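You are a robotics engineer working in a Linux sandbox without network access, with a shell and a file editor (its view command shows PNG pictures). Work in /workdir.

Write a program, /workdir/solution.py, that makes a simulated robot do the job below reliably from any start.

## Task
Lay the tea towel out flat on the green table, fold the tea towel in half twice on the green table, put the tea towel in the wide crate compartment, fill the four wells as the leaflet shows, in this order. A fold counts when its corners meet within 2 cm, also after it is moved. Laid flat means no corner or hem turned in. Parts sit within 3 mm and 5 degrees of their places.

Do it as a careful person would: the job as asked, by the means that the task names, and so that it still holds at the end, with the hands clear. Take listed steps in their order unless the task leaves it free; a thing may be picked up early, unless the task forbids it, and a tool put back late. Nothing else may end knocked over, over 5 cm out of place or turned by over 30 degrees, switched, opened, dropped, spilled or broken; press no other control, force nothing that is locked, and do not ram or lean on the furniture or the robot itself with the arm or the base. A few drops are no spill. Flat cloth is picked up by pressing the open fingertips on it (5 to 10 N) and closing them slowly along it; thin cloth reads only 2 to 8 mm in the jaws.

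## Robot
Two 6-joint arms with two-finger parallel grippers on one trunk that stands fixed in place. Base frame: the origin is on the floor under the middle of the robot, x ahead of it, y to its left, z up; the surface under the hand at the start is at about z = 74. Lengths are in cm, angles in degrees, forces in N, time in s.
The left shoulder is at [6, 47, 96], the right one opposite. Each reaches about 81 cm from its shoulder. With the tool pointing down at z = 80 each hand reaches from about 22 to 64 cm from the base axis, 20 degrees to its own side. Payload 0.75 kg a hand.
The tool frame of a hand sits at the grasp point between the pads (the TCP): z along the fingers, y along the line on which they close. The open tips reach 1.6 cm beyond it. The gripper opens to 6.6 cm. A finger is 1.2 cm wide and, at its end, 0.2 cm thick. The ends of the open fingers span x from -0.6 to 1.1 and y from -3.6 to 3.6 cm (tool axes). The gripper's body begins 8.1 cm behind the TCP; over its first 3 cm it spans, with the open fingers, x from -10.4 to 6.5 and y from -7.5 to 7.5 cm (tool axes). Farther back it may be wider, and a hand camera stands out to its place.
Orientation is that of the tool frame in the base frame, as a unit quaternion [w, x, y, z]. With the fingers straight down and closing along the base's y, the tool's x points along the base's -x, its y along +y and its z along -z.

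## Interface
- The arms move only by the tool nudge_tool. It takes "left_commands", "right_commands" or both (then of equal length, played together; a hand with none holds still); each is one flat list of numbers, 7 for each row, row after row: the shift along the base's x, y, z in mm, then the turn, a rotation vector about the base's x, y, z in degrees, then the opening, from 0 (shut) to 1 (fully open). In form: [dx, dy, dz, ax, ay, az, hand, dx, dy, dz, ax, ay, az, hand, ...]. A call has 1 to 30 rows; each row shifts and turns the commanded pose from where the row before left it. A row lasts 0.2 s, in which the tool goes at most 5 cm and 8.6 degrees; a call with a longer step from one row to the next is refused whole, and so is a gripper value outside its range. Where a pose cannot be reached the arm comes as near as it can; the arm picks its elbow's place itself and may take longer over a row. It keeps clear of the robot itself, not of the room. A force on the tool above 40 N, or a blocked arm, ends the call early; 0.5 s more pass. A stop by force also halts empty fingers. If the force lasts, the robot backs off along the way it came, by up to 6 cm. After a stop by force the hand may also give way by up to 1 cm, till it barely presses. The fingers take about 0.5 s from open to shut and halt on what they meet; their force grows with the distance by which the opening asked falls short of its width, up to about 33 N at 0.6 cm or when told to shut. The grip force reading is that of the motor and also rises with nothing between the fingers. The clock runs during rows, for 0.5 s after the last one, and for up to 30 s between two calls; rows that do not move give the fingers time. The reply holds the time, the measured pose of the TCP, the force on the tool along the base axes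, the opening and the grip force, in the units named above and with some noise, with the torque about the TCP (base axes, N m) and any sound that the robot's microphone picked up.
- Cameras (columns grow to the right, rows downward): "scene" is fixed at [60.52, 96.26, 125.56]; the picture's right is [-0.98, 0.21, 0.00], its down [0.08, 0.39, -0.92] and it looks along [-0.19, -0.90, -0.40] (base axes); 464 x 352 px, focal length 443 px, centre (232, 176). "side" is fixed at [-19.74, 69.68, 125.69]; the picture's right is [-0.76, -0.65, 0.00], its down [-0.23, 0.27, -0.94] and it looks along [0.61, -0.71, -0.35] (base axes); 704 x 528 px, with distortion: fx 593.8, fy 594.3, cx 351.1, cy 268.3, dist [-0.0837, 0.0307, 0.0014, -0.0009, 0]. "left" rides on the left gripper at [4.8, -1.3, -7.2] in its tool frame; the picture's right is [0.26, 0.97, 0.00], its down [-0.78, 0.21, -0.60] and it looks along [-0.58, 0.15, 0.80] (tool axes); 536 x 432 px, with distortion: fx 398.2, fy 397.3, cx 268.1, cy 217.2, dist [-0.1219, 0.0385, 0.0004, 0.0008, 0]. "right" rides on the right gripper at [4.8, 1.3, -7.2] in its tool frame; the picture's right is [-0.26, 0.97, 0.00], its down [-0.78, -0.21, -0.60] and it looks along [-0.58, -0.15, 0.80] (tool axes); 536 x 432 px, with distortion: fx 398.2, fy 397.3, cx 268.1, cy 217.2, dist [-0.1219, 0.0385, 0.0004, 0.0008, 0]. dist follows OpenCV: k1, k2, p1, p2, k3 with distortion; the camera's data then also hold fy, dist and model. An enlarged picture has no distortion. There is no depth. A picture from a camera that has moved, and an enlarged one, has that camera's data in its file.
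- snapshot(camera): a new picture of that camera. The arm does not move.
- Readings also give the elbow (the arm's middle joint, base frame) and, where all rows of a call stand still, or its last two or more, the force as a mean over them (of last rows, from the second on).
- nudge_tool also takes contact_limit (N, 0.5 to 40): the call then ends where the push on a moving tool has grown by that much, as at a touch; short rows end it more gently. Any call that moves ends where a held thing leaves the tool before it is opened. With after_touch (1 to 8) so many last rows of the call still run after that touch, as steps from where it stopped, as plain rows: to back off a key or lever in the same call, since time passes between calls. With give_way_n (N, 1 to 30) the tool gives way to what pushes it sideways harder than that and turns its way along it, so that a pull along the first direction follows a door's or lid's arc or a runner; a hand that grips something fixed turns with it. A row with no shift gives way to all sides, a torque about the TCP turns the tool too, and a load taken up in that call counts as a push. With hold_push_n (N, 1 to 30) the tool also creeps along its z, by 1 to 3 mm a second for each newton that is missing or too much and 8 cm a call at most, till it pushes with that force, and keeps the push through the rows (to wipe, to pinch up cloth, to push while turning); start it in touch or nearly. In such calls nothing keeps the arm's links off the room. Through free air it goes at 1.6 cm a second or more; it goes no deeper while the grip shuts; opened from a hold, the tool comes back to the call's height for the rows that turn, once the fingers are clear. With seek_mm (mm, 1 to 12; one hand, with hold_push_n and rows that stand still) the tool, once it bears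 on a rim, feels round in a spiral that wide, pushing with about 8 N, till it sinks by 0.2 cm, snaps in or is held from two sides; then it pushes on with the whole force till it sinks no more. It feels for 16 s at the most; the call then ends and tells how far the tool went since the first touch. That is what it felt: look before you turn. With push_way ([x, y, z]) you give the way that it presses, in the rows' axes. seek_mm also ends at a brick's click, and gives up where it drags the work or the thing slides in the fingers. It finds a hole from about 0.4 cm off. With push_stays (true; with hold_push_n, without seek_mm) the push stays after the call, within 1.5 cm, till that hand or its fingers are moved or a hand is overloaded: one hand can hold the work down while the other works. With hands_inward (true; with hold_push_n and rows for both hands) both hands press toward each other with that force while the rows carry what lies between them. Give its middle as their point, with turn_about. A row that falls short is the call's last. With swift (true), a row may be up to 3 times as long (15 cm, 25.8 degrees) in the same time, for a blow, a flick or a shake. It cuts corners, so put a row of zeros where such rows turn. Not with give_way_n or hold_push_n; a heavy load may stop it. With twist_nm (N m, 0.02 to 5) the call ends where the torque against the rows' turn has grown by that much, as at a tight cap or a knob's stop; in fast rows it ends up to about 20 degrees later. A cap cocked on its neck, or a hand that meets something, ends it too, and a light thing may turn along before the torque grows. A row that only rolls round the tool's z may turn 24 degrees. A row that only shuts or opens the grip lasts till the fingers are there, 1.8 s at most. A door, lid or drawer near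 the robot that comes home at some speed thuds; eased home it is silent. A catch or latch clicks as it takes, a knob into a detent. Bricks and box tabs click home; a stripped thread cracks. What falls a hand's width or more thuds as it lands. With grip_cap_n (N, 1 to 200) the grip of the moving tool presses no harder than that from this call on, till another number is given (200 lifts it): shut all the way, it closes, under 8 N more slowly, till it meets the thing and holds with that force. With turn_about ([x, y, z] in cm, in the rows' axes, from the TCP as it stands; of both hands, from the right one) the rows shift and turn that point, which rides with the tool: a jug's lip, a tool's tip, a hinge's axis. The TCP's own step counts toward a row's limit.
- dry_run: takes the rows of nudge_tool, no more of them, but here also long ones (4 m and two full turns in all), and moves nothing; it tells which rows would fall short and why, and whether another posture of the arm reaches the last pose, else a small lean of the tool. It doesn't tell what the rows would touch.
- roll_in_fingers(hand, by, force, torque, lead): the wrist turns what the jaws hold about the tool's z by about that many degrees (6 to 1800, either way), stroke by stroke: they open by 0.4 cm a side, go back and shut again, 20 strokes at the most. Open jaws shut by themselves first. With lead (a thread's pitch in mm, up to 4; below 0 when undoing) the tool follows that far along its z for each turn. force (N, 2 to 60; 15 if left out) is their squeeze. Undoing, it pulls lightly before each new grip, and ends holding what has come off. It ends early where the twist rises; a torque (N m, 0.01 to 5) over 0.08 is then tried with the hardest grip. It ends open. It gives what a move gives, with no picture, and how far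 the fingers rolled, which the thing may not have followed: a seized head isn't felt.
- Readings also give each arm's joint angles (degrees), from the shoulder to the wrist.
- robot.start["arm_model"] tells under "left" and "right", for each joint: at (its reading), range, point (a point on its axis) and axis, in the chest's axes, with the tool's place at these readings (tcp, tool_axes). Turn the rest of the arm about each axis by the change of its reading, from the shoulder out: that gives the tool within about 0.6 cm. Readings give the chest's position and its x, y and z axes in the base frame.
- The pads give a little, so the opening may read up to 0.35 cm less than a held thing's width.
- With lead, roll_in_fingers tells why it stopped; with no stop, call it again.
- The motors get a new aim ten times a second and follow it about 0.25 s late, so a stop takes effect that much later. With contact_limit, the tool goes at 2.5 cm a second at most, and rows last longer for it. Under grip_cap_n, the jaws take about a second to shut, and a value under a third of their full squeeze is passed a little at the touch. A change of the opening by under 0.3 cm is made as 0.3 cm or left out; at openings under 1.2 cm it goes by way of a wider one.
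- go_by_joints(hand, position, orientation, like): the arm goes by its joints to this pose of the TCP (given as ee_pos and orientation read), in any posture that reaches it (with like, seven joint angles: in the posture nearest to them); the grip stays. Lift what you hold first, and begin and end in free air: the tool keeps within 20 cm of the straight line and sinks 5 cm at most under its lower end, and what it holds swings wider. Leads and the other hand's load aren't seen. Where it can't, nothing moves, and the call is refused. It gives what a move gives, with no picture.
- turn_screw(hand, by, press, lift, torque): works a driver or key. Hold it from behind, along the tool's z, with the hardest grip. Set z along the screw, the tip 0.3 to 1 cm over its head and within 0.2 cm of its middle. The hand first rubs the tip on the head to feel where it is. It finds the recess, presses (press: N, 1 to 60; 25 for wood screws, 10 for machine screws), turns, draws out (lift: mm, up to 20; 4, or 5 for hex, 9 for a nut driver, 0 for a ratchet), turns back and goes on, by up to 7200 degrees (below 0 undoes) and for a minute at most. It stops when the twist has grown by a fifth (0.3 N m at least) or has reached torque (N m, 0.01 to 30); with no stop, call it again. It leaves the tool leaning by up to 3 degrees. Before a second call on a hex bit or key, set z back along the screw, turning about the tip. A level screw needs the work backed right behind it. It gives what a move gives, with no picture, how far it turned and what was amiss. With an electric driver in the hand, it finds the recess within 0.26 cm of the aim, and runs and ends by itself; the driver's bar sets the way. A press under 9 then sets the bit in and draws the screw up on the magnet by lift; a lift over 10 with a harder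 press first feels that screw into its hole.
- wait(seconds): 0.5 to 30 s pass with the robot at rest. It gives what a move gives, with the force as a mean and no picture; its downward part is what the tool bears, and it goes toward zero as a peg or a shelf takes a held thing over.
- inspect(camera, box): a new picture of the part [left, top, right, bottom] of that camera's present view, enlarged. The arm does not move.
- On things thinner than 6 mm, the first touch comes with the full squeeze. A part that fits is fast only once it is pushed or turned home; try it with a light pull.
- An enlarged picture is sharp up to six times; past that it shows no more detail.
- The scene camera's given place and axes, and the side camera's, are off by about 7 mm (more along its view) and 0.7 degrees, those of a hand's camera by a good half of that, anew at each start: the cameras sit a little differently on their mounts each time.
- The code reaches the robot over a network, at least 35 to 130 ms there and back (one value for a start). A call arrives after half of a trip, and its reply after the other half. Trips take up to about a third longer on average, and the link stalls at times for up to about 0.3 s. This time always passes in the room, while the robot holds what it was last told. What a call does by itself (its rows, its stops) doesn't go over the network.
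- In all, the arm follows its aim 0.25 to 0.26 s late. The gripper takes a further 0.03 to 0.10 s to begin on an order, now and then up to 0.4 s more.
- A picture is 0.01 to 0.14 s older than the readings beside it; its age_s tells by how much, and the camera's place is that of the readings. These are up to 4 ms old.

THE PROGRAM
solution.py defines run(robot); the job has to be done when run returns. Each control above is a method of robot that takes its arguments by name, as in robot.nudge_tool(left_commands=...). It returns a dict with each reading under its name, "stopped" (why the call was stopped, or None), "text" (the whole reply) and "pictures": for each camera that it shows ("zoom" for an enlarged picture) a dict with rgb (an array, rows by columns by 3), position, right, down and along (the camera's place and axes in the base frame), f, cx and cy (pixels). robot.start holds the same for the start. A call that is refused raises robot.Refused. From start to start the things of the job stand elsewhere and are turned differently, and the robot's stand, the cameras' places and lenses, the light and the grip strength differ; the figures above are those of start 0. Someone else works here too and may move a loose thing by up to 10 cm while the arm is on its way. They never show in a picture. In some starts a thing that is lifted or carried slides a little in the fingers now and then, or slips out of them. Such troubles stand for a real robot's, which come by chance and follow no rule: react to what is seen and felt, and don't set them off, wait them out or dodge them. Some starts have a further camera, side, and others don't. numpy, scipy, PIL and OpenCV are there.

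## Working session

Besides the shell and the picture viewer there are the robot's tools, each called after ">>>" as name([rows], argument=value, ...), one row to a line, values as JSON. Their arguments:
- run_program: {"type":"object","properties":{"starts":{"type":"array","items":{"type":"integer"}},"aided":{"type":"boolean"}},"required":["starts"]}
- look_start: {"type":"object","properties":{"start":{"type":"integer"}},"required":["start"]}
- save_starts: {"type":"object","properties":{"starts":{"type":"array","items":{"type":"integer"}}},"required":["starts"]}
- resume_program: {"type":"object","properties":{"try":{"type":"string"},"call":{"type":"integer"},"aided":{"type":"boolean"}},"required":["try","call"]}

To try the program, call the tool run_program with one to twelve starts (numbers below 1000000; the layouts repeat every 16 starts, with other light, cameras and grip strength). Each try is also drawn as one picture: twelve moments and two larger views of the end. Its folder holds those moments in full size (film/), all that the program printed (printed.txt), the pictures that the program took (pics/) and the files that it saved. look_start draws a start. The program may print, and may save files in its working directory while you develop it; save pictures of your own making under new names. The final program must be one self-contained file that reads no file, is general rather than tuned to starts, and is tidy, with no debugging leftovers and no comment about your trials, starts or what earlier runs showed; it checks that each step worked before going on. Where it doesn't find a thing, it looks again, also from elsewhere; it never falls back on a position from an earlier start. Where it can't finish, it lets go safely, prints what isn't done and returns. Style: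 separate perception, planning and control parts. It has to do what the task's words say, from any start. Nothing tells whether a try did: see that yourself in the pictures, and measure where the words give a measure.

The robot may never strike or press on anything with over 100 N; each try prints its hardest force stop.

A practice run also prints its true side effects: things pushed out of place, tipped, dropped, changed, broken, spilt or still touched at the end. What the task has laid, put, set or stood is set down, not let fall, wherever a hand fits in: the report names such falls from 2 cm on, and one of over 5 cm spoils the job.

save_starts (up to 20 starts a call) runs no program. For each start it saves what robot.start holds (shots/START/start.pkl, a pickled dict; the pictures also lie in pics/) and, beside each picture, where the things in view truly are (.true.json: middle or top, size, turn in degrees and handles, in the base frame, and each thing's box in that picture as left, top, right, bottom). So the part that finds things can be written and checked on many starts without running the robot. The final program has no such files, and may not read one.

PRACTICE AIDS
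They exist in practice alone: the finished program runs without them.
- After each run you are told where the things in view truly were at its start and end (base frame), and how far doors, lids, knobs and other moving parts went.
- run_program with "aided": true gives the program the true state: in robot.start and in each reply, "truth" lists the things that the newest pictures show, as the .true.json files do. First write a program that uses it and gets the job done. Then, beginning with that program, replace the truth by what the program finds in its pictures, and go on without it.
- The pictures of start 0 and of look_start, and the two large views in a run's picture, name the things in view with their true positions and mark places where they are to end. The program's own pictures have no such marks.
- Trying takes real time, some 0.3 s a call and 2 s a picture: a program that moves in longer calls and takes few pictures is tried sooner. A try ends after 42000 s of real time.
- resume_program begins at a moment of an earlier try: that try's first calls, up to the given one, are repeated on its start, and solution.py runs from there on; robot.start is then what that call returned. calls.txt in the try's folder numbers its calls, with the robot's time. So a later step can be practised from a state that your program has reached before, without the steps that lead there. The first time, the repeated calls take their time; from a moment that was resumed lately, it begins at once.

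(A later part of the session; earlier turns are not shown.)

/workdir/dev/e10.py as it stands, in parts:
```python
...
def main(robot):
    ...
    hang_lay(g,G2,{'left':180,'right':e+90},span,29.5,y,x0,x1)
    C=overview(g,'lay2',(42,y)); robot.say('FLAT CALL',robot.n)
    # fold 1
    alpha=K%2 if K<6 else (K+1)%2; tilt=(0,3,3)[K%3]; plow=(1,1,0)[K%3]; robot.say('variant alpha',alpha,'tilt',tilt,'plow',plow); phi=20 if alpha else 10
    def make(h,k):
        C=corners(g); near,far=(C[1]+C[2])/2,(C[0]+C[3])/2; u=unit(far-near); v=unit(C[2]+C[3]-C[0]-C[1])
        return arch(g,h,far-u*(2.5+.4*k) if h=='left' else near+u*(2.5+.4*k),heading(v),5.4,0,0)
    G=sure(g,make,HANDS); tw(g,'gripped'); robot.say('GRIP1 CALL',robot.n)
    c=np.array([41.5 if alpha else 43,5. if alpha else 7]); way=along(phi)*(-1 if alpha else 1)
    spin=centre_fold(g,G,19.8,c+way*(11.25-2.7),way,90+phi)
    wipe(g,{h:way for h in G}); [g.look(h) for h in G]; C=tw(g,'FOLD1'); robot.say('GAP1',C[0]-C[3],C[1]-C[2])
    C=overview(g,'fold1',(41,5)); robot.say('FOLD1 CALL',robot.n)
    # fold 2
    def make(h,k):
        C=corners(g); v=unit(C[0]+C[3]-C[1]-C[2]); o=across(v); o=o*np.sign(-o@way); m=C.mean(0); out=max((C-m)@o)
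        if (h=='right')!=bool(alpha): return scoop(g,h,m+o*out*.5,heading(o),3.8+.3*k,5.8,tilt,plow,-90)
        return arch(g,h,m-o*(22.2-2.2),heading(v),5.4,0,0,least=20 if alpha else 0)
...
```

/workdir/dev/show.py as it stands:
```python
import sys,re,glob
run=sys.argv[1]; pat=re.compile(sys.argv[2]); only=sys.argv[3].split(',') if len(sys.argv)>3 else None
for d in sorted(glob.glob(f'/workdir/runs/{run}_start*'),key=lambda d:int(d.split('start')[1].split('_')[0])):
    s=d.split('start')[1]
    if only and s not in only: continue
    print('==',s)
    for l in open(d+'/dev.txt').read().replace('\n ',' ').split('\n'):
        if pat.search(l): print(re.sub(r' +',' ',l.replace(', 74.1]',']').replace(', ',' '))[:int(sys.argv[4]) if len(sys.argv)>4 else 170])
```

```bash
cd /workdir && sed -i 's/5\. if alpha else 7\])/5. if alpha else 5.5])/' dev/e10.py && dev/build.sh dev/devkit.py dev/cals.py dev/model.py dev/cl.py dev/e10.py && cat dev/t9.py && cat src/b_view.py
```

```text
from fake import *
import os
for n in(3,5,19,21,35,37):
    os.makedirs(f'/tmp/start{n}',exist_ok=True); os.chdir(f'/tmp/start{n}')
    f=Fake(n%16); sol.calibrate_by_features=lambda a,b:0; sol.Matches=lambda v:0; sol.np.set_printoptions(precision=2)
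    K=(n//16)*2+(n%16==5); alpha=K%2 if K<6 else (K+1)%2; ph=20 if alpha else 10; w=sol.along(ph)*(-1 if alpha else 1); o=np.array([41.5,5] if alpha else [43,7])-w*11.25; v=sol.along(90+ph)*15
    def tw(g,tag):
        T=g.robot.truth['tea towel']; C={'let go':[(36,-17),(28,12),(53,10),(53,0)],'lay2':[(58,-15),(28,-15),(28,30),(58,30)],'FOLD1':[o+v,o-v,o-v,o+v],'FOLD2':[(49,11 if alpha else -12)]*4}.get(tag)
        if C: g.robot.truth['tea towel']=dict(T,own_corners=[list(c)+[74] for c in C])
        return np.array(g.robot.truth['tea towel']['own_corners'],float)[:,:2]
    sol.tw=tw; sol.run(f); print(n,f.t)


# ======================================================================================
# Perception: pictures and self-calibration
# ======================================================================================

def sample(image, uv):
    """Bilinear values of a float image at the pixels uv."""
    return ndimage.map_coordinates(image, [uv[..., 1], uv[..., 0]], order=1, mode="nearest")


def disc(radius):
    return cv2.getStructuringElement(cv2.MORPH_ELLIPSE, (2 * radius + 1, 2 * radius + 1))


def grown(mask, radius):
    return cv2.dilate(mask.astype(np.uint8), disc(radius)) > 0


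def shrunk(mask, radius):
    return cv2.erode(mask.astype(np.uint8), disc(radius)) > 0


class View:
    """A hand camera's picture; its place follows the arm's latest calibration."""

    def __init__(self, picture, arm, q, opening):
        self.arm, self.q, self.opening = arm, q, opening
        self.rgb = np.ascontiguousarray(picture["rgb"], np.uint8)
        self.size = np.array(self.rgb.shape[1::-1])
        self.focal = np.array([picture["f"], picture.get("fy", picture["f"])])
        self.centre = np.array([picture["cx"], picture["cy"]])
        self.dist = np.array(picture.get("dist", np.zeros(5)), float)
        tool = arm.forward(q)
        axes = Rotation.from_matrix(np.array([picture[k] for k in ("right", "down", "along")]).T).as_matrix()
        self.mount = Pose(tool.R.T @ (picture["position"] - tool.p), tool.R.T @ axes)
        self.cached = (None, None)

    def camera_with(self, errors):
        tool = self.arm.forward(self.q + self.arm.offset(self.q, errors))
        return Pose(tool.p + tool.R @ (self.mount.p + errors[9:12]), tool.R @ turn_matrix(errors[6:9]) @ self.mount.R)

    @property
    def camera(self):
        if self.cached[0] is not self.arm.errors:
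            self.cached = (self.arm.errors, self.camera_with(self.arm.errors))
        return self.cached[1]

    def project(self, points, camera=None):
        """Pixels of points; those far outside the view land far outside the picture."""
        camera = camera or self.camera
        local = (points - camera.p) @ camera.R
        xy = np.clip(local[..., :2] / np.maximum(local[..., 2:], 1e-3), -3, 3)
        x, y = xy[..., 0], xy[..., 1]
        k1, k2, p1, p2, _ = self.dist
        r2 = x * x + y * y
        radial = 1 + k1 * r2 + k2 * r2 * r2
        bent = np.stack([x * radial + 2 * p1 * x * y + p2 * (r2 + 2 * x * x),
                         y * radial + 2 * p2 * x * y + p1 * (r2 + 2 * y * y)], -1)
        return bent * self.focal + self.centre

    def local_rays(self, uv):
        K = np.array([[self.focal[0], 0, self.centre[0]], [0, self.focal[1], self.centre[1]], [0, 0, 1]])
        xy = cv2.undistortPoints(np.asarray(uv, float).reshape(-1, 1, 2), K, self.dist).reshape(-1, 2)
        return unit(at_height(xy, 1.0))

    def on_plane(self, uv, z):
        """Where the pixels' lines of sight meet the level z."""
        rays = self.local_rays(uv) @ self.camera.R.T
        return self.camera.p + rays * ((z - self.camera.p[2]) / np.minimum(rays[:, 2], -1e-3))[:, None]

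    def inside(self, uv, border=2):
        return ((uv >= border) & (uv <= self.size - 1 - border)).all(-1)

    @cached_property
    def smooth(self):
        return cv2.GaussianBlur(self.rgb.astype(np.float32), (0, 0), 0.8)

    @cached_property
    def fingers(self):
        """The pixels that the hand's own fingers hide."""
        dark = shrunk(self.smooth.max(2) < 70, 2)
        labels = cv2.connectedComponents(dark.astype(np.uint8))[1]
        keep = [k for k in np.unique(np.r_[labels[-1], labels[150:, 0], labels[150:, -1]]) if k]
        return grown(np.isin(labels, keep), 7)

    @cached_property
    def features(self):
        """Lines of sight, descriptors and weights of the picture's keypoints."""
        sift = cv2.SIFT_create(900, contrastThreshold=0.012, enable_precise_upscale=True)
        points, descriptors = sift.detectAndCompute(cv2.cvtColor(self.rgb, cv2.COLOR_RGB2GRAY),
                                                    (~self.fingers).astype(np.uint8))
        if len(points) < 2:
            return None
        return (self.local_rays([k.pt for k in points]), np.sqrt(descriptors / descriptors.sum(1, keepdims=True)),
                1 / np.hypot(1, np.array([k.size for k in points]) / 6))


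class Matches:
    """Keypoints seen in two pictures each: their lines of sight have to meet."""

    def __init__(self, views):
        self.views = [v for v in views if v.features]
        rows = []
        for (a, first), (b, second) in itertools.combinations(enumerate(self.views), 2):
            likeness = first.features[1] @ second.features[1].T
            best = likeness.argmax(1)
            gaps = np.sqrt(np.maximum(2 - 2 * np.partition(likeness, -2, axis=1)[:, -2:], 1e-9))
            i = np.flatnonzero((likeness.argmax(0)[best] == np.arange(len(best))) & (gaps[:, 1] < 0.75 * gaps[:, 0]))
            if len(i) >= 8:
                weight = np.minimum(first.features[2][i], second.features[2][best[i]]) * min(1.0, (60 / len(i)) ** 0.5)
                rows.append(np.c_[np.tile([a, b], (len(i), 1)), first.features[0][i], second.features[0][best[i]], weight])
        table = np.vstack(rows) if rows else np.zeros((0, 9))
        self.first, self.second = table[:, :2].T.astype(int)
        self.rays, self.weight = (table[:, 2:5], table[:, 5:8]), table[:, 8]

    def misses(self, cameras):
        """By how many pixels each pair of lines of sight misses."""
        p, R = (np.array(part) for part in zip(*(cameras[v] for v in self.views)))
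        a = np.einsum("nij,nj->ni", R[self.first], self.rays[0])
        b = np.einsum("nij,nj->ni", R[self.second], self.rays[1])
        base = p[self.second] - p[self.first]
        spread = np.sqrt((np.cross(a, base) ** 2).sum(1) + (np.cross(b, base) ** 2).sum(1) + 1e-9)
        return (np.cross(a, b) * base).sum(1) / spread * 400


def robust_step(residuals, x, scale, spread, mean=0.0):
    """One Gauss-Newton step on residuals(x) -> (misses, weights), with a prior on x."""
    r, weight = residuals(x)
    J = np.array([(residuals(x + 1e-3 * e)[0] - r) / 1e-3 for e in np.eye(len(x))]).T
    W = (weight / scale / (1 + (r / scale) ** 2)) ** 2
    information = J.T @ (J * W[:, None]) + np.diag(1 / spread ** 2)
    return x - np.linalg.solve(information, J.T @ (W * r) + (x - mean) / spread ** 2), information


def calibrate_by_features(arms, matches):
    """Set the arms' errors so that the matches fit; returns the share that does."""
    def residuals(x):
        errors = dict(zip(HANDS, np.split(x, 2)))
        return matches.misses({v: v.camera_with(errors[v.arm.hand]) for v in matches.views}), matches.weight / 2

    x = np.concatenate([arms[h].errors for h in HANDS])
    for scale in np.repeat([20, 8, 3, 1.2, 0.6], 3):
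        x = robust_step(residuals, x, scale, np.tile(Arm.ERROR_SPREAD, 2))[0]
    for hand, errors in zip(HANDS, np.split(x, 2)):
        arms[hand].errors = errors
    return np.mean(abs(residuals(x)[0]) < 1.2)
```

>>> run_program(starts=[3,5,19,21,35,37,51,53,67,69,83,85], aided=true)

```text
start 3: the program ran to its end; ended at 287 s after 155 calls; force stops 0; side effects: none; picture: runs/012_start3/film.png
truly, at the start (base frame, cm): tea towel middle [43.0, 4.9, 75.8], its own corners [[34.0, 12.2, 74.1], [42.1, 11.3, 74.1], [55.5, 14.3, 74.1], [46.7, -12.0, 74.1]], 29% lying open; green table top [55.0, -4.0, 74.0], turned 90.0 degrees; wide crate compartment top [42.0, -30.5, 74.5], turned -90.0 degrees; candle tin middle [43.8, 35.1, 76.8], turned 0.0 degrees; wax melt bar middle [58.6, 25.3, 77.7], turned -157.0 degrees; blue matchbox middle [29.1, 26.2, 76.8], turned 148.0 degrees; small oil bottle middle [48.1, 42.6, 77.8], turned -111.0 degrees; gift crate middle [42.0, -34.0, 75.8], turned -90.0 degrees
truly, at the end (base frame, cm): tea towel middle [35.6, -25.5, 76.7], its own corners [[38.2, -12.4, 74.1], [47.1, -19.0, 74.1], [29.5, -25.1, 79.5], [32.1, -28.4, 78.3]], 17% lying open; green table top [55.0, -4.0, 74.0], turned 90.0 degrees; wide crate compartment top [42.0, -30.5, 74.5], turned -90.0 degrees; candle tin middle [38.2, 48.8, 76.8], turned 21.0 degrees; wax melt bar middle [59.9, 49.7, 77.7], turned -177.0 degrees; blue matchbox middle [66.4, 41.8, 76.8], turned 175.0 degrees; small oil bottle middle [48.1, 42.6, 77.8], turned -111.0 degrees; gift crate middle [42.0, -34.0, 75.8], turned -90.0 degrees; leaflet middle [74.0, -25.0, 87.3], turned -84.0 degrees

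start 5: the program ran to its end; ended at 178 s after 93 calls; force stops 0; side effects: gs towel is still touched; picture: runs/012_start5/film.png
truly, at the start (base frame, cm): tea towel middle [46.6, 11.8, 75.9], its own corners [[38.0, 18.8, 74.1], [46.6, 19.0, 74.1], [59.8, 20.1, 76.7], [50.5, -5.8, 74.1]], 28% lying open; green table top [54.9, -4.0, 74.0], turned 90.0 degrees; wide crate compartment top [42.0, -30.5, 74.5], turned -90.0 degrees; candle tin middle [59.0, 48.4, 76.8], turned -82.0 degrees; wax melt bar middle [28.0, 35.3, 77.7], turned -161.0 degrees; blue matchbox middle [40.6, 21.9, 76.8], turned -156.0 degrees; small oil bottle middle [34.4, 40.6, 77.8], turned -174.0 degrees
truly, at the end (base frame, cm): tea towel middle [41.9, 6.3, 74.3], its own corners [[46.4, 25.1, 74.1], [56.8, -3.9, 74.1], [56.9, -5.8, 74.1], [45.8, 21.4, 74.1]], 51% lying open; green table top [54.9, -4.0, 74.0], turned 90.0 degrees; wide crate compartment top [42.0, -30.5, 74.5], turned -90.0 degrees; candle tin middle [59.0, 48.4, 76.8], turned -82.0 degrees; wax melt bar middle [48.2, 50.2, 77.7], turned -176.0 degrees; blue matchbox middle [66.0, 38.4, 76.8], turned 172.0 degrees; small oil bottle middle [36.1, 50.2, 77.8], turned -154.0 degrees; gift crate middle [42.0, -34.0, 75.8], turned -90.0 degrees
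lution.py", line 755, in wipe
    g.move({h:[on(h,4.5,0),on(h,5,3),on(h,1,11)] for h in ways},speed=9,by_joints=True); g.jaws({h:6.6 for h in ways},1)
               ~~^^^^^^^^^
  File "solution.py", line 754, in on
    return Pose(p,T.R) if g.arms[h].inverse(Pose(p,T.R),1) is not None else upright(g,h,p,heading(-T.R[:,0]))
                                                                            ~~~~~~~^^^^^^^^^^^^^^^^^^^^^^^^^^
  File "solution.py", line 536, in upright
    raise Failure('no pose %s %s %s'%(h,p,spin))
<run_path>.Failure: no pose left [24.76 12.85 76.62] 113.27388750889544

start 19: the program ran to its end; ended at 299 s after 164 calls; force stops 0; side effects: none; picture: runs/012_start19/film.png
truly, at the start (base frame, cm): tea towel middle [43.0, 4.9, 75.8], its own corners [[34.0, 12.1, 74.1], [42.1, 11.3, 74.1], [55.5, 14.3, 74.1], [46.7, -12.0, 74.1]], 29% lying open; green table top [54.9, -4.0, 74.0], turned 90.0 degrees; wide crate compartment top [42.0, -30.5, 74.5], turned -90.0 degrees; candle tin middle [43.8, 35.1, 76.8], turned 0.0 degrees; wax melt bar middle [58.6, 25.2, 77.7], turned -157.0 degrees; blue matchbox middle [29.1, 26.2, 76.8], turned 148.0 degrees; small oil bottle middle [48.1, 42.6, 77.8], turned -111.0 degrees; gift crate middle [42.0, -34.0, 75.8], turned -90.0 degrees
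truly, at the end (base frame, cm): tea towel middle [34.4, -27.7, 76.1], its own corners [[30.1, -22.4, 76.9], [28.9, -25.3, 78.2], [29.9, -23.8, 76.6], [33.1, -28.7, 79.4]], 15% lying open; green table top [54.9, -4.0, 74.0], turned 90.0 degrees; wide crate compartment top [42.0, -30.5, 74.5], turned -90.0 degrees; candle tin middle [38.3, 48.9, 76.8], turned 20.0 degrees; wax melt bar middle [59.9, 49.8, 77.7], turned -178.0 degrees; blue matchbox middle [66.5, 41.9, 76.8], turned 175.0 degrees; small oil bottle middle [48.1, 42.6, 77.8], turned -111.0 degrees; gift crate middle [42.0, -34.0, 75.8], turned -90.0 degrees; leaflet middle [74.0, -25.1, 87.3], turned -84.0 degrees

start 21: the program ran to its end; ended at 186 s after 94 calls; force stops 0; side effects: gs towel is still touched; picture: runs/012_start21/film.png
truly, at the start (base frame, cm): tea towel middle [46.6, 11.8, 75.9], its own corners [[38.0, 18.8, 74.1], [46.6, 19.0, 74.1], [59.8, 20.1, 76.7], [50.5, -5.8, 74.1]], 28% lying open; green table top [54.9, -4.0, 74.0], turned 90.0 degrees; wide crate compartment top [42.0, -30.5, 74.5], turned -90.0 degrees; candle tin middle [59.0, 48.4, 76.8], turned -82.0 degrees; wax melt bar middle [28.0, 35.3, 77.7], turned -161.0 degrees; blue matchbox middle [40.6, 21.9, 76.8], turned -156.0 degrees; small oil bottle middle [34.4, 40.6, 77.8], turned -174.0 degrees; gift crate middle [42.0, -34.0, 75.8], turned -90.0 degrees
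truly, at the end (base frame, cm): tea towel middle [41.6, 6.3, 74.2], its own corners [[46.3, 25.3, 74.1], [56.7, -4.2, 74.1], [54.8, -6.0, 74.1], [45.1, 22.4, 74.1]], 51% lying open; green table top [54.9, -4.0, 74.0], turned 90.0 degrees; wide crate compartment top [42.0, -30.5, 74.5], turned -90.0 degrees; candle tin middle [59.0, 48.4, 76.8], turned -82.0 degrees; wax melt bar middle [48.2, 50.4, 77.7], turned -175.0 degrees; blue matchbox middle [65.8, 38.4, 76.8], turned 172.0 degrees; small oil bottle middle [36.1, 50.2, 77.8], turned -154.0 degrees; gift crate middle [42.0, -34.0, 75.8], turned -90.0 degrees
lution.py", line 755, in wipe
    g.move({h:[on(h,4.5,0),on(h,5,3),on(h,1,11)] for h in ways},speed=9,by_joints=True); g.jaws({h:6.6 for h in ways},1)
               ~~^^^^^^^^^
  File "solution.py", line 754, in on
    return Pose(p,T.R) if g.arms[h].inverse(Pose(p,T.R),1) is not None else upright(g,h,p,heading(-T.R[:,0]))
                                                                            ~~~~~~~^^^^^^^^^^^^^^^^^^^^^^^^^^
  File "solution.py", line 536, in upright
    raise Failure('no pose %s %s %s'%(h,p,spin))
<run_path>.Failure: no pose left [24.79 12.76 76.62] 115.41165405975848

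start 35: the program ran to its end; ended at 270 s after 155 calls; force stops 0; side effects: none; picture: runs/012_start35/film.png
truly, at the start (base frame, cm): tea towel middle [43.0, 4.9, 75.8], its own corners [[34.0, 12.1, 74.1], [42.1, 11.3, 74.1], [55.5, 14.3, 74.1], [46.7, -12.0, 74.1]], 29% lying open; green table top [54.9, -4.0, 74.0], turned 90.0 degrees; wide crate compartment top [42.0, -30.5, 74.5], turned -90.0 degrees; candle tin middle [43.8, 35.1, 76.8], turned 0.0 degrees; wax melt bar middle [58.6, 25.2, 77.7], turned -157.0 degrees; blue matchbox middle [29.1, 26.2, 76.8], turned 148.0 degrees; small oil bottle middle [48.1, 42.6, 77.8], turned -111.0 degrees; gift crate middle [42.0, -34.0, 75.8], turned -90.0 degrees
truly, at the end (base frame, cm): tea towel middle [34.4, -28.2, 76.0], its own corners [[37.9, -30.5, 77.0], [37.4, -26.0, 77.2], [28.3, -22.4, 78.1], [35.5, -31.5, 78.8]], 16% lying open; green table top [54.9, -4.0, 74.0], turned 90.0 degrees; wide crate compartment top [42.0, -30.5, 74.5], turned -90.0 degrees; candle tin middle [38.2, 48.6, 76.8], turned 21.0 degrees; wax melt bar middle [60.1, 49.6, 77.7], turned -177.0 degrees; blue matchbox middle [66.3, 41.9, 76.8], turned 175.0 degrees; small oil bottle middle [48.1, 42.6, 77.8], turned -111.0 degrees; gift crate middle [42.0, -34.0, 75.8], turned -90.0 degrees; leaflet middle [74.0, -25.1, 87.3], turned -84.0 degrees

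start 37: the program ran to its end; ended at 195 s after 102 calls; force stops 0; side effects: gs towel is still touched; picture: runs/012_start37/film.png
truly, at the start (base frame, cm): tea towel middle [46.5, 11.8, 75.9], its own corners [[38.0, 18.8, 74.1], [46.6, 19.0, 74.1], [59.7, 20.2, 76.7], [50.5, -5.7, 74.1]], 28% lying open; green table top [55.0, -4.0, 74.0], turned 90.0 degrees; wide crate compartment top [42.0, -30.5, 74.5], turned -90.0 degrees; candle tin middle [59.0, 48.4, 76.8], turned -82.0 degrees; wax melt bar middle [28.0, 35.3, 77.7], turned -161.0 degrees; blue matchbox middle [40.5, 21.9, 76.8], turned -156.0 degrees; small oil bottle middle [34.4, 40.6, 77.8], turned -174.0 degrees
truly, at the end (base frame, cm): tea towel middle [41.0, 7.0, 74.4], its own corners [[43.9, 26.6, 74.1], [56.3, -1.6, 74.2], [56.8, -4.8, 74.1], [42.7, 21.4, 74.6]], 50% lying open; green table top [55.0, -4.0, 74.0], turned 90.0 degrees; wide crate compartment top [42.0, -30.5, 74.5], turned -90.0 degrees; candle tin middle [59.0, 48.4, 76.8], turned -82.0 degrees; wax melt bar middle [48.3, 50.3, 77.7], turned -174.0 degrees; blue matchbox middle [66.1, 38.6, 76.8], turned 170.0 degrees; small oil bottle middle [36.1, 50.2, 77.8], turned -154.0 degrees; gift crate middle [42.0, -34.0, 75.8], turned -90.0 degrees
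, line 755, in wipe
    g.move({h:[on(h,4.5,0),on(h,5,3),on(h,1,11)] for h in ways},speed=9,by_joints=True); g.jaws({h:6.6 for h in ways},1)
                           ~~^^^^^^^
  File "solution.py", line 754, in on
    return Pose(p,T.R) if g.arms[h].inverse(Pose(p,T.R),1) is not None else upright(g,h,p,heading(-T.R[:,0]))
                                                                            ~~~~~~~^^^^^^^^^^^^^^^^^^^^^^^^^^
  File "solution.py", line 536, in upright
    raise Failure('no pose %s %s %s'%(h,p,spin))
<run_path>.Failure: no pose left [24.4  12.35 79.62] 112.34306072113344

start 51: the program ran to its end; ended at 184 s after 103 calls; force stops 0; side effects: gs towel is still touched; picture: runs/012_start51/film.png
truly, at the start (base frame, cm): tea towel middle [43.0, 4.9, 75.8], its own corners [[34.0, 12.1, 74.1], [42.1, 11.3, 74.1], [55.5, 14.3, 74.1], [46.7, -12.0, 74.1]], 29% lying open; green table top [54.9, -4.0, 74.0], turned 90.0 degrees; wide crate compartment top [42.0, -30.5, 74.5], turned -90.0 degrees; candle tin middle [43.8, 35.1, 76.8], turned 0.0 degrees; wax melt bar middle [58.6, 25.2, 77.7], turned -157.0 degrees; blue matchbox middle [29.1, 26.2, 76.8], turned 148.0 degrees; small oil bottle middle [48.1, 42.6, 77.8], turned -111.0 degrees; gift crate middle [42.0, -34.0, 75.8], turned -90.0 degrees
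truly, at the end (base frame, cm): tea towel middle [43.2, 4.2, 74.2], its own corners [[48.5, 23.3, 74.1], [58.3, -5.6, 74.1], [58.3, -7.8, 74.1], [47.1, 20.3, 74.3]], 52% lying open; green table top [54.9, -4.0, 74.0], turned 90.0 degrees; wide crate compartment top [42.0, -30.5, 74.5], turned -90.0 degrees; candle tin middle [38.3, 49.1, 76.8], turned 21.0 degrees; wax melt bar middle [60.1, 49.9, 77.7], turned -177.0 degrees; blue matchbox middle [66.5, 42.0, 76.8], turned 174.0 degrees; small oil bottle middle [48.1, 42.6, 77.8], turned -111.0 degrees; gift crate middle [42.0, -34.0, 75.8], turned -90.0 degrees; leaflet middle [74.0, -25.1, 87.3], turned -84.0 degrees
lution.py", line 755, in wipe
    g.move({h:[on(h,4.5,0),on(h,5,3),on(h,1,11)] for h in ways},speed=9,by_joints=True); g.jaws({h:6.6 for h in ways},1)
               ~~^^^^^^^^^
  File "solution.py", line 754, in on
    return Pose(p,T.R) if g.arms[h].inverse(Pose(p,T.R),1) is not None else upright(g,h,p,heading(-T.R[:,0]))
                                                                            ~~~~~~~^^^^^^^^^^^^^^^^^^^^^^^^^^
  File "solution.py", line 536, in upright
    raise Failure('no pose %s %s %s'%(h,p,spin))
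<run_path>.Failure: no pose left [24.91 12.43 76.62] 116.28910786568403

start 53: the program ran to its end; ended at 299 s after 162 calls; force stops 0; side effects: none; picture: runs/012_start53/film.png
truly, at the start (base frame, cm): tea towel middle [46.6, 11.8, 75.9], its own corners [[38.0, 18.8, 74.1], [46.6, 19.0, 74.1], [59.8, 20.1, 76.7], [50.5, -5.8, 74.1]], 28% lying open; green table top [54.9, -4.0, 74.0], turned 90.0 degrees; wide crate compartment top [42.0, -30.5, 74.5], turned -90.0 degrees; candle tin middle [59.0, 48.4, 76.8], turned -82.0 degrees; wax melt bar middle [28.0, 35.3, 77.7], turned -161.0 degrees; blue matchbox middle [40.6, 21.9, 76.8], turned -156.0 degrees; small oil bottle middle [34.4, 40.6, 77.8], turned -174.0 degrees
truly, at the end (base frame, cm): tea towel middle [34.9, -23.9, 76.6], its own corners [[43.6, -8.1, 74.1], [46.1, -16.7, 74.1], [34.7, -25.6, 77.1], [32.9, -26.6, 75.7]], 19% lying open; green table top [54.9, -4.0, 74.0], turned 90.0 degrees; wide crate compartment top [41.9, -30.5, 74.5], turned -90.0 degrees; candle tin middle [59.0, 48.4, 76.8], turned -82.0 degrees; wax melt bar middle [48.2, 50.4, 77.7], turned -176.0 degrees; blue matchbox middle [66.0, 38.4, 76.8], turned 173.0 degrees; small oil bottle middle [36.2, 50.4, 77.8], turned -155.0 degrees; gift crate middle [41.9, -34.0, 75.8], turned -90.0 degrees

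start 67: the program ran to its end; ended at 221 s after 109 calls; force stops 0; side effects: gs towel is still touched; picture: runs/012_start67/film.png
truly, at the start (base frame, cm): tea towel middle [43.0, 4.9, 75.8], its own corners [[34.0, 12.1, 74.1], [42.1, 11.3, 74.1], [55.5, 14.3, 74.1], [46.7, -12.0, 74.1]], 29% lying open; green table top [54.9, -4.0, 74.0], turned 90.0 degrees; wide crate compartment top [42.0, -30.5, 74.5], turned -90.0 degrees; candle tin middle [43.8, 35.1, 76.8], turned 0.0 degrees; wax melt bar middle [58.6, 25.2, 77.7], turned -157.0 degrees; blue matchbox middle [29.1, 26.2, 76.8], turned 148.0 degrees; small oil bottle middle [48.1, 42.6, 77.8], turned -111.0 degrees
truly, at the end (base frame, cm): tea towel middle [43.0, 4.6, 74.2], its own corners [[48.9, 23.4, 74.1], [57.5, -6.2, 75.1], [57.0, -7.9, 74.7], [47.2, 20.5, 74.3]], 51% lying open; green table top [54.9, -4.0, 74.0], turned 90.0 degrees; wide crate compartment top [42.0, -30.5, 74.5], turned -90.0 degrees; candle tin middle [39.5, 35.4, 76.7], turned -85.0 degrees; wax melt bar middle [60.0, 50.0, 77.7], turned -177.0 degrees; blue matchbox middle [66.6, 41.9, 76.8], turned 175.0 degrees; small oil bottle middle [48.1, 42.6, 77.8], turned -111.0 degrees; gift crate middle [42.0, -34.0, 75.8], turned -90.0 degrees; leaflet middle [74.0, -25.1, 87.3], turned -84.0 degrees
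, line 755, in wipe
    g.move({h:[on(h,4.5,0),on(h,5,3),on(h,1,11)] for h in ways},speed=9,by_joints=True); g.jaws({h:6.6 for h in ways},1)
                           ~~^^^^^^^
  File "solution.py", line 754, in on
    return Pose(p,T.R) if g.arms[h].inverse(Pose(p,T.R),1) is not None else upright(g,h,p,heading(-T.R[:,0]))
                                                                            ~~~~~~~^^^^^^^^^^^^^^^^^^^^^^^^^^
  File "solution.py", line 536, in upright
    raise Failure('no pose %s %s %s'%(h,p,spin))
<run_path>.Failure: no pose left [24.49 12.1  79.62] 112.27049255626311

start 69: the program ran to its end; ended at 274 s after 153 calls; force stops 0; side effects: none; picture: runs/012_start69/film.png
truly, at the start (base frame, cm): tea towel middle [46.6, 11.8, 75.9], its own corners [[38.0, 18.8, 74.1], [46.6, 19.0, 74.1], [59.8, 20.1, 76.7], [50.5, -5.8, 74.1]], 28% lying open; green table top [54.9, -4.0, 74.0], turned 90.0 degrees; wide crate compartment top [42.0, -30.5, 74.5], turned -90.0 degrees; candle tin middle [59.0, 48.4, 76.8], turned -82.0 degrees; wax melt bar middle [28.0, 35.3, 77.7], turned -161.0 degrees; blue matchbox middle [40.6, 21.9, 76.8], turned -156.0 degrees; small oil bottle middle [34.4, 40.6, 77.8], turned -174.0 degrees; gift crate middle [42.0, -34.0, 75.8], turned -90.0 degrees
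truly, at the end (base frame, cm): tea towel middle [32.1, -27.9, 76.4], its own corners [[31.1, -22.4, 79.4], [32.6, -24.5, 79.3], [22.6, -24.6, 79.3], [36.9, -36.1, 74.9]], 18% lying open; green table top [54.9, -4.0, 74.0], turned 90.0 degrees; wide crate compartment top [41.0, -30.3, 74.5], turned -89.0 degrees; candle tin middle [59.0, 48.4, 76.8], turned -82.0 degrees; wax melt bar middle [48.3, 50.5, 77.7], turned -177.0 degrees; blue matchbox middle [65.9, 38.6, 76.8], turned 172.0 degrees; small oil bottle middle [36.2, 50.2, 77.8], turned -156.0 degrees; gift crate middle [41.0, -33.8, 75.8], turned -89.0 degrees

start 83: the program ran to its end; ended at 186 s after 102 calls; force stops 0; side effects: gs towel is still touched; picture: runs/012_start83/film.png
truly, at the start (base frame, cm): tea towel middle [43.0, 4.9, 75.8], its own corners [[34.0, 12.2, 74.1], [42.1, 11.3, 74.1], [55.5, 14.3, 74.1], [46.7, -12.0, 74.1]], 29% lying open; green table top [55.0, -4.0, 74.0], turned 90.0 degrees; wide crate compartment top [42.0, -30.5, 74.5], turned -90.0 degrees; candle tin middle [43.8, 35.1, 76.8], turned 0.0 degrees; wax melt bar middle [58.6, 25.3, 77.7], turned -157.0 degrees; blue matchbox middle [29.1, 26.2, 76.8], turned 148.0 degrees; small oil bottle middle [48.1, 42.6, 77.8], turned -111.0 degrees; gift crate middle [42.0, -34.0, 75.8], turned -90.0 degrees
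truly, at the end (base frame, cm): tea towel middle [42.3, 4.4, 74.2], its own corners [[44.6, 23.8, 74.1], [56.4, -4.9, 74.3], [57.7, -8.8, 75.0], [49.4, 20.7, 74.9]], 53% lying open; green table top [55.0, -4.0, 74.0], turned 90.0 degrees; wide crate compartment top [42.0, -30.5, 74.5], turned -90.0 degrees; candle tin middle [37.8, 48.6, 76.8], turned 15.0 degrees; wax melt bar middle [59.8, 49.5, 77.7], turned -177.0 degrees; blue matchbox middle [66.3, 41.7, 76.8], turned 175.0 degrees; small oil bottle middle [48.1, 42.6, 77.8], turned -111.0 degrees; gift crate middle [42.0, -34.0, 75.8], turned -90.0 degrees; leaflet middle [74.0, -25.0, 87.3], turned -84.0 degrees
lution.py", line 755, in wipe
    g.move({h:[on(h,4.5,0),on(h,5,3),on(h,1,11)] for h in ways},speed=9,by_joints=True); g.jaws({h:6.6 for h in ways},1)
               ~~^^^^^^^^^
  File "solution.py", line 754, in on
    return Pose(p,T.R) if g.arms[h].inverse(Pose(p,T.R),1) is not None else upright(g,h,p,heading(-T.R[:,0]))
                                                                            ~~~~~~~^^^^^^^^^^^^^^^^^^^^^^^^^^
  File "solution.py", line 536, in upright
    raise Failure('no pose %s %s %s'%(h,p,spin))
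<run_path>.Failure: no pose left [24.94 12.34 76.62] 113.40211481205142

start 85: the program ran to its end; ended at 282 s after 154 calls; force stops 0; side effects: none; picture: runs/012_start85/film.png
truly, at the start (base frame, cm): tea towel middle [46.6, 11.8, 75.9], its own corners [[38.0, 18.8, 74.1], [46.6, 19.0, 74.1], [59.8, 20.1, 76.7], [50.5, -5.8, 74.1]], 28% lying open; green table top [54.9, -4.0, 74.0], turned 90.0 degrees; wide crate compartment top [42.0, -30.5, 74.5], turned -90.0 degrees; candle tin middle [59.0, 48.4, 76.8], turned -82.0 degrees; wax melt bar middle [28.0, 35.3, 77.7], turned -161.0 degrees; blue matchbox middle [40.6, 21.9, 76.8], turned -156.0 degrees; small oil bottle middle [34.4, 40.6, 77.8], turned -174.0 degrees; gift crate middle [42.0, -34.0, 75.8], turned -90.0 degrees
truly, at the end (base frame, cm): tea towel middle [43.7, -20.8, 76.2], its own corners [[47.8, -17.5, 74.1], [53.1, -7.5, 75.1], [29.0, -24.4, 74.6], [47.3, -32.1, 75.2]], 27% lying open; green table top [54.9, -4.0, 74.0], turned 90.0 degrees; wide crate compartment top [42.0, -30.5, 74.5], turned -90.0 degrees; candle tin middle [59.0, 48.4, 76.8], turned -82.0 degrees; wax melt bar middle [48.4, 50.4, 77.7], turned -176.0 degrees; blue matchbox middle [66.0, 38.7, 76.8], turned 172.0 degrees; small oil bottle middle [36.1, 50.3, 77.8], turned -155.0 degrees; gift crate middle [42.0, -34.0, 75.8], turned -90.0 degrees
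```

```bash
cd /workdir; python3 dev/show.py 012 'variant|GAP|lay2' | cut -c1-220
```

```text
== 3
[82 144s 700r] lay2 open 0.99 top 75.4 [[58.1 -16.8 74.3] [27.3 -15.0] [28.0 28.6] [58.8 28.3]]
[82 144s 700r] variant alpha 0 tilt 0 plow 1
[101 181s 991r] GAP1 [-0.1 -0.3] [2.6 0. ]
[125 224s 1331r] GAP2 [[-7.95 12.18] [ 6.95 3.97] [ 3.75 -6.82] [-2.75 -9.32]]
[151 283s 1881r] GAP3 [[ 1.48 8.83] [10.38 2.23] [-7.23 -3.88] [-4.62 -7.17]]
== 5
[80 146s 714r] lay2 open 0.98 top 75.3 [[58.3 -15.9] [27.5 -13.6] [27.7 30.1] [58.6 28.9]]
[80 146s 714r] variant alpha 1 tilt 3 plow 1
[93 178s 1000r] Traceback (most recent call last): File "solution.py" line 521 in run main(tap) ~~~~^^^^^ File "solution.py" line 714 in main wipe(g,{h:way for h in G}); 
== 19
[90 156s 779r] lay2 open 0.99 top 75.0 [[58.2 -15.6] [27.2 -14.9] [26.4 29.0] [56.6 29.4]]
[90 156s 779r] variant alpha 0 tilt 3 plow 0
[109 192s 1084r] GAP1 [0.8 1.7] [0.8 1.3]
[133 236s 1454r] GAP2 [[-2.85 0.9 ] [ 2.15 0.4 ] [ 3.35 -0.1 ] [-2.65 -1.2 ]]
[160 295s 2044r] GAP3 [[-0.48 2.65] [-1.68 -0.25] [-0.68 1.25] [ 2.82 -3.65]]
== 21
[80 148s 675r] lay2 open 0.99 top 75.3 [[58.1 -15.6] [27.4 -13.6] [27.9 30.6 74.4] [58.0 28.3]]
[80 148s 675r] variant alpha 1 tilt 0 plow 1
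[94 186s 990r] Traceback (most recent call last): File "solution.py" line 521 in run main(tap) ~~~~^^^^^ File "solution.py" line 714 in main wipe(g,{h:way for h in G}); [
== 35
[82 139s 639r] lay2 open 0.98 top 75.4 [[58.7 -16.0] [27.7 -13.9] [28.1 28.7] [58.6 28.7]]
[82 139s 639r] variant alpha 0 tilt 3 plow 1
[101 176s 903r] GAP1 [-0.1 1.7] [0.6 2.5]
[125 209s 1141r] GAP2 [[ 0.17 -0.57] [ 1.77 2.03] [ 3.77 0.12] [-5.73 -1.57]]
[151 266s 1698r] GAP3 [[ 3.15 -2.9 ] [ 2.55 1.6 ] [-6.45 5.2 ] [ 0.75 -3.9 ]]
== 37
[80 142s 669r] lay2 open 0.99 top 75.1 [[58.2 -15.6] [27.4 -13.6] [27.8 30.6] [58.5 29.5]]
[80 142s 669r] variant alpha 1 tilt 3 plow 0
[102 195s 1118r] Traceback (most recent call last): File "solution.py" line 521 in run main(tap) ~~~~^^^^^ File "solution.py" line 714 in main wipe(g,{h:way for h in G});
== 51
[89 151s 751r] lay2 open 0.98 top 76.0 [[58.7 -15.2] [30.9 -12.6] [26.0 29.4] [56.8 29.9]]
[89 151s 751r] variant alpha 1 tilt 0 plow 1
[103 184s 1076r] Traceback (most recent call last): File "solution.py" line 521 in run main(tap) ~~~~^^^^^ File "solution.py" line 714 in main wipe(g,{h:way for h in G});
== 53
[80 139s 653r] lay2 open 0.99 top 75.2 [[58.0 -15.1] [27.5 -13.5] [27.4 30.4 74.2] [58.0 29.7 74.2]]
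[80 139s 653r] variant alpha 0 tilt 3 plow 1
[107 190s 1023r] GAP1 [1.6 5.5] [-1. 3.5]
[131 236s 1336r] GAP2 [[ -6.4 13.1] [ 6.2 3. ] [ 5.3 -5.3] [ -5.1 -10.8]]
[158 294s 1775r] GAP3 [[ 4.27 11.15] [ 6.77 2.55] [-4.62 -6.35] [-6.43 -7.35]]
== 67
[95 182s 893r] lay2 open 0.99 top 75.1 [[57.3 -16.9] [26.9 -14.9 74.7] [26.9 28.7] [57.8 28.2]]
[95 182s 893r] variant alpha 1 tilt 3 plow 0
[109 221s 1205r] Traceback (most recent call last): File "solution.py" line 521 in run main(tap) ~~~~^^^^^ File "solution.py" line 714 in main wipe(g,{h:way for h in G});
== 69
[80 138s 626r] lay2 open 0.93 top 76.4 [[52.6 -14.3] [28.3 -13.4] [27.5 30.5 74.6] [58.5 29.7 75.8]]
[80 138s 626r] variant alpha 0 tilt 0 plow 1
[99 178s 970r] GAP1 [1.3 1.7] [1.7 3. ]
[123 212s 1199r] GAP2 [[-1.13 1.05] [ 3.97 1.35] [ 6.07 0.15] [-8.93 -2.55]]
[149 270s 1782r] GAP3 [[-0.7 3.6] [ 0.3 1.8] [-3.2 3.2] [ 3.6 -8.6]]
== 83
[88 153s 679r] lay2 open 0.96 top 76.0 [[59.7 -15.2] [28.8 -14.4] [27.7 28.4] [58.2 27.7]]
[88 153s 679r] variant alpha 1 tilt 3 plow 1
[102 186s 976r] Traceback (most recent call last): File "solution.py" line 521 in run main(tap) ~~~~^^^^^ File "solution.py" line 714 in main wipe(g,{h:way for h in G}); 
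== 85
[80 138s 639r] lay2 open 0.92 top 75.6 [[55.0 -14.6] [28.2 -13.1] [27.8 30.9 74.2] [52.4 30.2]]
[80 138s 639r] variant alpha 0 tilt 3 plow 0
[99 178s 955r] GAP1 [4.6 3.4] [1.6 3.2]
[123 216s 1231r] GAP2 [[-6.38 6.3 ] [ 4.23 3.8 ] [ 4.33 -2.3 ] [-2.17 -7.8 ]]
[150 278s 1606r] GAP3 [[ 3.5 2.88] [ 8.8 12.88] [-15.3 -4.02] [ 3. -11.73]]
```

```bash
cd /workdir && cat dev/sh.py dev/tools.py; sed -n '/FLAT CALL/,$p' runs/012_start19/dev.txt | cut -c1-200
```

```text
import sys
from tools import *
run=sys.argv[1]; L=pickle.load(open(f'/workdir/runs/{run}/log.pkl','rb')); cams=sys.argv[2].split(','); a,b=int(sys.argv[3]),int(sys.argv[4])
ims=[]
for i,(n,kw,r) in enumerate(L):
    if n=='snapshot' and kw['camera'] in cams and a<=i<=b:
        im=np.ascontiguousarray(r['pictures'][kw['camera']]['rgb']).copy(); cv2.putText(im,f'{i} {kw["camera"][0]}',(5,25),0,.9,(255,255,0),2); ims.append(im)
print(len(ims)); sheet(ims,int(sys.argv[5]),sys.argv[7] if len(sys.argv)>7 else 'a.png',float(sys.argv[6]))
import pickle,json,glob,numpy as np,cv2
from PIL import Image
from scipy.spatial.transform import Rotation as Rot
def truth(s):
    seen={}
    for f in sorted(glob.glob(f'/workdir/shots/{s%16}/pics/*.true.json')):
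        for t in json.load(open(f))['things']: seen[t['name']]=t
    return seen
def start(s): return pickle.load(open(f'/workdir/shots/{s}/start.pkl','rb'))
def camR(p): return np.array([p['right'],p['down'],p['along']]).T
def proj(p,X,R=None,c=None):
    R=camR(p) if R is None else R; c=p['position'] if c is None else c
    Y=(np.asarray(X,float)-c)@R; x=Y[...,0]/Y[...,2]; y=Y[...,1]/Y[...,2]
    k1,k2,p1,p2,k3=p.get('dist',[0]*5); r2=x*x+y*y; k=1+k1*r2+k2*r2*r2
    return np.stack([p['f']*(x*k+2*p1*x*y+p2*(r2+2*x*x))+p['cx'],p.get('fy',p['f'])*(y*k+p1*(r2+2*y*y)+2*p2*x*y)+p['cy']],-1)
def shape(t):
    a,b,h=np.array(t['size'])/2; n=t['name']
    th=np.linspace(0,2*np.pi,48)
    if n=='candle tin': P=[(a*np.cos(u),a*np.sin(u),z) for u in th for z in(-h,h)]
    elif 'bottle' in n: P=[(r*np.cos(u),r*np.sin(u),z) for u in th for r,z in((a,-h),(a,1.0),(1.0,h))]
    else: P=[(x,y,z) for x in(-a,a) for y in(-b,b) for z in(-h,h)]
    return Rot.from_euler('z',t['yaw'],degrees=True).apply(P)+t['centre']
def sheet(ims,cols,out,scale=1):
    ims=[np.asarray(Image.open(i).convert('RGB')) if isinstance(i,str) else i for i in ims]
    ims=[np.dstack([i]*3) if i.ndim==2 else i for i in ims]
    if scale!=1: ims=[cv2.resize(i,None,fx=scale,fy=scale,interpolation=cv2.INTER_AREA if scale<1 else cv2.INTER_CUBIC) for i in ims]
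    h=max(i.shape[0] for i in ims); w=max(i.shape[1] for i in ims)
    W=np.zeros((h*((len(ims)+cols-1)//cols),w*cols,3),np.uint8)
    for k,i in enumerate(ims): W[(k//cols)*h:(k//cols)*h+i.shape[0],(k%cols)*w:(k%cols)*w+i.shape[1]]=i
    Image.fromarray(W).save('/workdir/view/'+out)
np.set_printoptions(precision=2,suppress=True,linewidth=220)
def load(run,core,cal=None):
    """views of a run, with the call number and the truth of the moment"""
    import os
    L=pickle.load(open(f'/workdir/runs/{run}/log.pkl','rb')); st=L[0][2]
    s=int(run.split('start')[1].split('_')[0])
    if 'arm_model' not in st: st=start(s%16)
    arms={h:core.Arm(h,st) for h in core.HANDS}
    f=f'/workdir/runs/{run}/cal.pkl'
    if not os.path.exists(f): f=f'/workdir/runs/005_start{s}/cal.pkl'
    for h,e in (cal or pickle.load(open(f,'rb'))).items(): arms[h].errors=e
    out=[]; last=L[0][2]; T={}
    for i,(n,kw,r) in enumerate(L):
        if 'left_ee_pos' in r: last=r
        T=dict(T,**{t['name']:t for t in r.get('truth',[])})
        if n=='snapshot' and kw['camera'] in core.HANDS:
            h=kw['camera']; v=core.View(r['pictures'][h],arms[h],np.array(last[h+'_joint angles'])[core.Arm.JOINTS],last[h+'_opening']); v.n=i; v.truth=T; out.append(v)
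    return arms,out
def rect(v,z,x0,x1,y0,y1,res=.2):
    X,Y=np.meshgrid(np.arange(x1,x0,-res),np.arange(y1,y0,-res),indexing='ij')
    u=v.project(np.dstack([X,Y,np.full_like(X,z)])).astype(np.float32)
    return cv2.remap(v.rgb,u[...,0],u[...,1],cv2.INTER_LINEAR)
[90 156s 779r] FLAT CALL 90
[90 156s 779r] variant alpha 0 tilt 3 plow 0
[94 163s 803r] touch l [54.88  6.54 75.94] err [ 0.24 -0.37  0.45] [-0.4 -0.9  0. ] F [ 2.9 -3.4  2.4] op 5.4 0.1
[94 163s 803r] touch r [29.64  7.31 75.98] err [0.09 0.27 0.68] [ 0.2 -0.1 -0.1] F [ -5.7 -12.8   7. ] op 5.4 0.0
[95 171s 907r] shut l [55.32  6.24 75.93] err [ 0.67 -0.67  0.47] [-1.1 -2.2 -0.2] F [-5.9  8.   8.9] op 0.23 14.4
[95 171s 907r] shut r [30.05  7.57 75.99] err [0.5  0.53 0.72] [ 1.2 -0.5 -0.4] F [-2.8 -6.   9. ] op 0.32 5.7
[95 171s 907r] 
[96 173s 925r] up l [54.73  6.57 77.35] err [ 0.08 -0.33 -0.91] [-0.5 -0.7 -0.1] F [ 13.8 -12.7  -4.4] op 0.23 14.4
[96 173s 925r] up r [29.93  7.13 77.74] err [ 0.38  0.09 -0.33] [ 0.1 -0.2 -0.4] F [ 7.2 15.1 -4.9] op 0.25 3.5
[96 173s 925r] TRY 0 {'left': (0.23, 5.4, 18), 'right': (0.25, 5.4, 0)}
[97 173s 926r] gripped open 0.91 top 77.4 [[57.4, -15.0, 74.1], [26.2, -12.5, 74.1], [27.6, 27.6, 74.1], [58.2, 25.8, 74.1]]
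[97 173s 926r] GRIP1 CALL 97
[99 180s 999r] hung l [26.48 15.76 97.57] err [-0.28  0.23 -0.33] [-0.7  0.8  0.1] F [ 5.4 -6.3 -0.2] op 0.23 14.3
[99 180s 999r] hung r [30.64 -9.59 97.62] err [-0.53 -0.11 -0.28] [-0.4 -0.8  0.5] F [-5.6 -5.  -1.6] op 0.25 4.0
[101 180s 1002r] hung open 0.05 top 97.5 [[28.2, 18.3, 74.8], [30.1, -11.7, 75.5], [30.5, -12.7, 75.0], [26.1, 17.0, 75.6]]
[102 185s 1047r] laid l [49.08 19.58 76.39] err [-0.13  0.08 -0.21] [-0.9  0.5  0.1] F [-8.1  4.9  3.9] op 0.23 14.4
[102 185s 1047r] laid r [53.2  -5.6  76.44] err [-0.43 -0.07 -0.16] [-0.3 -0.8  0.4] F [-12.8  -9.4   3. ] op 0.25 3.6
[103 185s 1049r] laid open 0.49 top 76.6 [[30.7, 19.9, 74.1], [34.9, -11.3, 75.1], [34.1, -12.4, 74.2], [29.5, 18.3, 74.1]]
[109 192s 1084r] FOLD1 open 0.51 top 75.8 [[31.6, 19.1, 74.1], [38.1, -11.6, 75.2], [37.3, -12.9, 74.4], [30.8, 17.4, 74.1]]
[109 192s 1084r] GAP1 [0.8 1.7] [0.8 1.3]
[113 197s 1096r] fold1 open 0.51 top 75.8 [[31.6, 19.1, 74.1], [38.1, -11.6, 75.2], [37.3, -12.9, 74.4], [30.8, 17.4, 74.1]]
[113 197s 1096r] FOLD1 CALL 113
[117 204s 1127r] touch l [53.96  6.78 76.03] err [ 0.2  -0.34  0.54] [-0.7 -0.5 -0. ] F [-10.5  11.9   4. ] op 5.42 0.5
[117 204s 1127r] touch r [34.97  3.06 76.01] err [-0.06  0.2   0.56] [ 0.2 -0.   0.4] F [ -8.9 -15.7   5. ] op 5.84 0.8
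[118 214s 1237r] shut l [54.32  6.16 76.  ] err [ 0.56 -0.96  0.55] [-1.4 -1.9 -0.2] F [-4.5  4.6  9.4] op 0.23 12.1
[118 214s 1237r] shut r [35.61  3.7  75.96] err [0.59 0.83 0.69] [ 2.2 -1.3  0. ] F [-3.3 -7.4  8.9] op 0.38 8.4
[118 214s 1237r] 
[119 215s 1257r] up l [53.72  6.35 77.46] err [-0.04 -0.77 -0.8 ] [-0.9 -0.6 -0.1] F [ 12.2 -13.6  -4.7] op 0.23 12.5
[119 215s 1257r] up r [35.38  3.1  77.57] err [ 0.36  0.24 -0.5 ] [ 0.9 -0.6 -0.2] F [ 7.3  9.9 -4.7] op 0.32 6.6
[119 215s 1257r] TRY 0 {'left': (0.23, 5.4, 18), 'right': (0.32, 5.8, 0)}
[122 215s 1264r] gripped2 open 0.46 top 77.6 [[32.7, 18.2, 74.1], [38.2, -11.1, 75.2], [37.3, -12.3, 74.4], [32.1, 16.9, 74.1]]
[122 215s 1264r] GRIP2 CALL 122
[123 221s 1325r] hung l [51.97  8.82 90.94] err [-0.03  0.2  -0.16] [-0.9  0.7 -0.6] F [-1.7  2.9  1.4] op 0.23 12.2
[123 221s 1325r] hung r [ 51.4  -10.31  91.  ] err [-0.6   0.31 -0.1 ] [-0.2 -0.5  0.5] F [-14.   -8.3  -2.4] op 0.32 6.2
[125 221s 1328r] hung open 0.13 top 91.0 [[45.5, -10.2, 74.1], [53.8, -12.3, 76.8], [52.2, -13.4, 77.7], [48.3, -12.0, 77.8]]
[126 225s 1370r] laid l [36.    8.82 76.55] err [-0.    0.21 -0.05] [-0.8  0.5 -0.4] F [ 1.1 -1.3  4. ] op 0.23 12.5
[126 225s 1370r] laid r [ 35.55 -10.22  76.69] err [-0.45  0.4   0.09] [ 0.3 -0.8  0.8] F [1.5 2.5 4. ] op 0.32 6.2
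[127 225s 1371r] laid open 0.25 top 77.0 [[44.5, -10.7, 74.1], [49.2, -11.9, 74.1], [50.3, -12.7, 74.1], [44.2, -12.7, 75.0]]
[133 236s 1454r] FOLD2 open 0.27 top 76.7 [[45.3, -11.8, 74.1], [50.3, -12.3, 74.2], [51.5, -12.8, 74.1], [45.5, -13.9, 75.0]]
[133 236s 1454r] GAP2 [[-2.85  0.9 ]
 [ 2.15  0.4 ]
 [ 3.35 -0.1 ]
 [-2.65 -1.2 ]]
[137 244s 1474r] FOLD2 CALL 137
[141 250s 1499r] touch l [36.1  28.59 99.77] err [ 0.1   0.59 -0.23] [0.8 0.5 0.2] F [ 4.7 -5.   0.5] op 6.59 0.1
[141 250s 1499r] touch r [ 41.11 -12.47  76.07] err [0.01 0.06 0.53] [ 0.2  0.1 -0. ] F [-9.6 -8.  10.4] op 6.24 0.9
[142 254s 1539r] shut l [36.06 28.61 99.72] err [ 0.06  0.61 -0.28] [0.8 0.6 0.3] F [ 4.1 -3.5 -0.3] op 6.59 0.0
[142 254s 1539r] shut r [ 41.87 -12.12  76.06] err [0.77 0.4  0.79] [ 1.4 -0.8 -0.2] F [-2.3 -1.9  9.8] op 0.44 31.8
[142 254s 1539r] 
[143 256s 1555r] up l [36.05 28.62 99.78] err [ 0.05  0.62 -0.22] [0.8 0.5 0.3] F [ 4.4 -2.2 -0.3] op 6.59 0.1
[143 256s 1555r] up r [ 41.59 -12.44  78.06] err [ 0.49  0.08 -0.  ] [ 0.7 -0.2 -0.4] F [ 5.4  4.5 -4.5] op 0.44 32.0
[143 256s 1555r] TRY 0 {'right': (0.44, 6.2, 0)}
[145 256s 1557r] gripped3 open 0.24 top 79.4 [[45.2, -13.5, 74.1], [50.5, -13.6, 77.2], [51.3, -14.6, 76.7], [45.1, -14.6, 77.7]]
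[145 256s 1557r] GRIP3 CALL 145
[149 263s 1627r] hang3 open 0.08 top 101.6 [[47.5, -36.3, 96.2], [51.5, -38.8, 96.7], [52.3, -40.1, 96.7], [51.3, -34.3, 99.6]]
[155 283s 1898r] held3 open 0.09 top 80.0 [[27.9, -26.8, 78.5], [28.8, -29.0, 78.2], [28.7, -28.2, 77.6], [31.3, -30.4, 77.2]]
[160 295s 2044r] MOVED open 0.15 top 80.6 [[30.1, -22.4, 76.9], [28.9, -25.3, 78.1], [29.9, -23.8, 76.6], [33.4, -28.7, 79.4]]
[160 295s 2044r] GAP3 [[-0.48  2.65]
 [-1.68 -0.25]
 [-0.68  1.25]
 [ 2.82 -3.65]]
[164 299s 2060r] end open 0.15 top 80.6 [[30.1, -22.4, 76.9], [28.9, -25.3, 78.2], [29.9, -23.8, 76.6], [33.1, -28.7, 79.4]]
```

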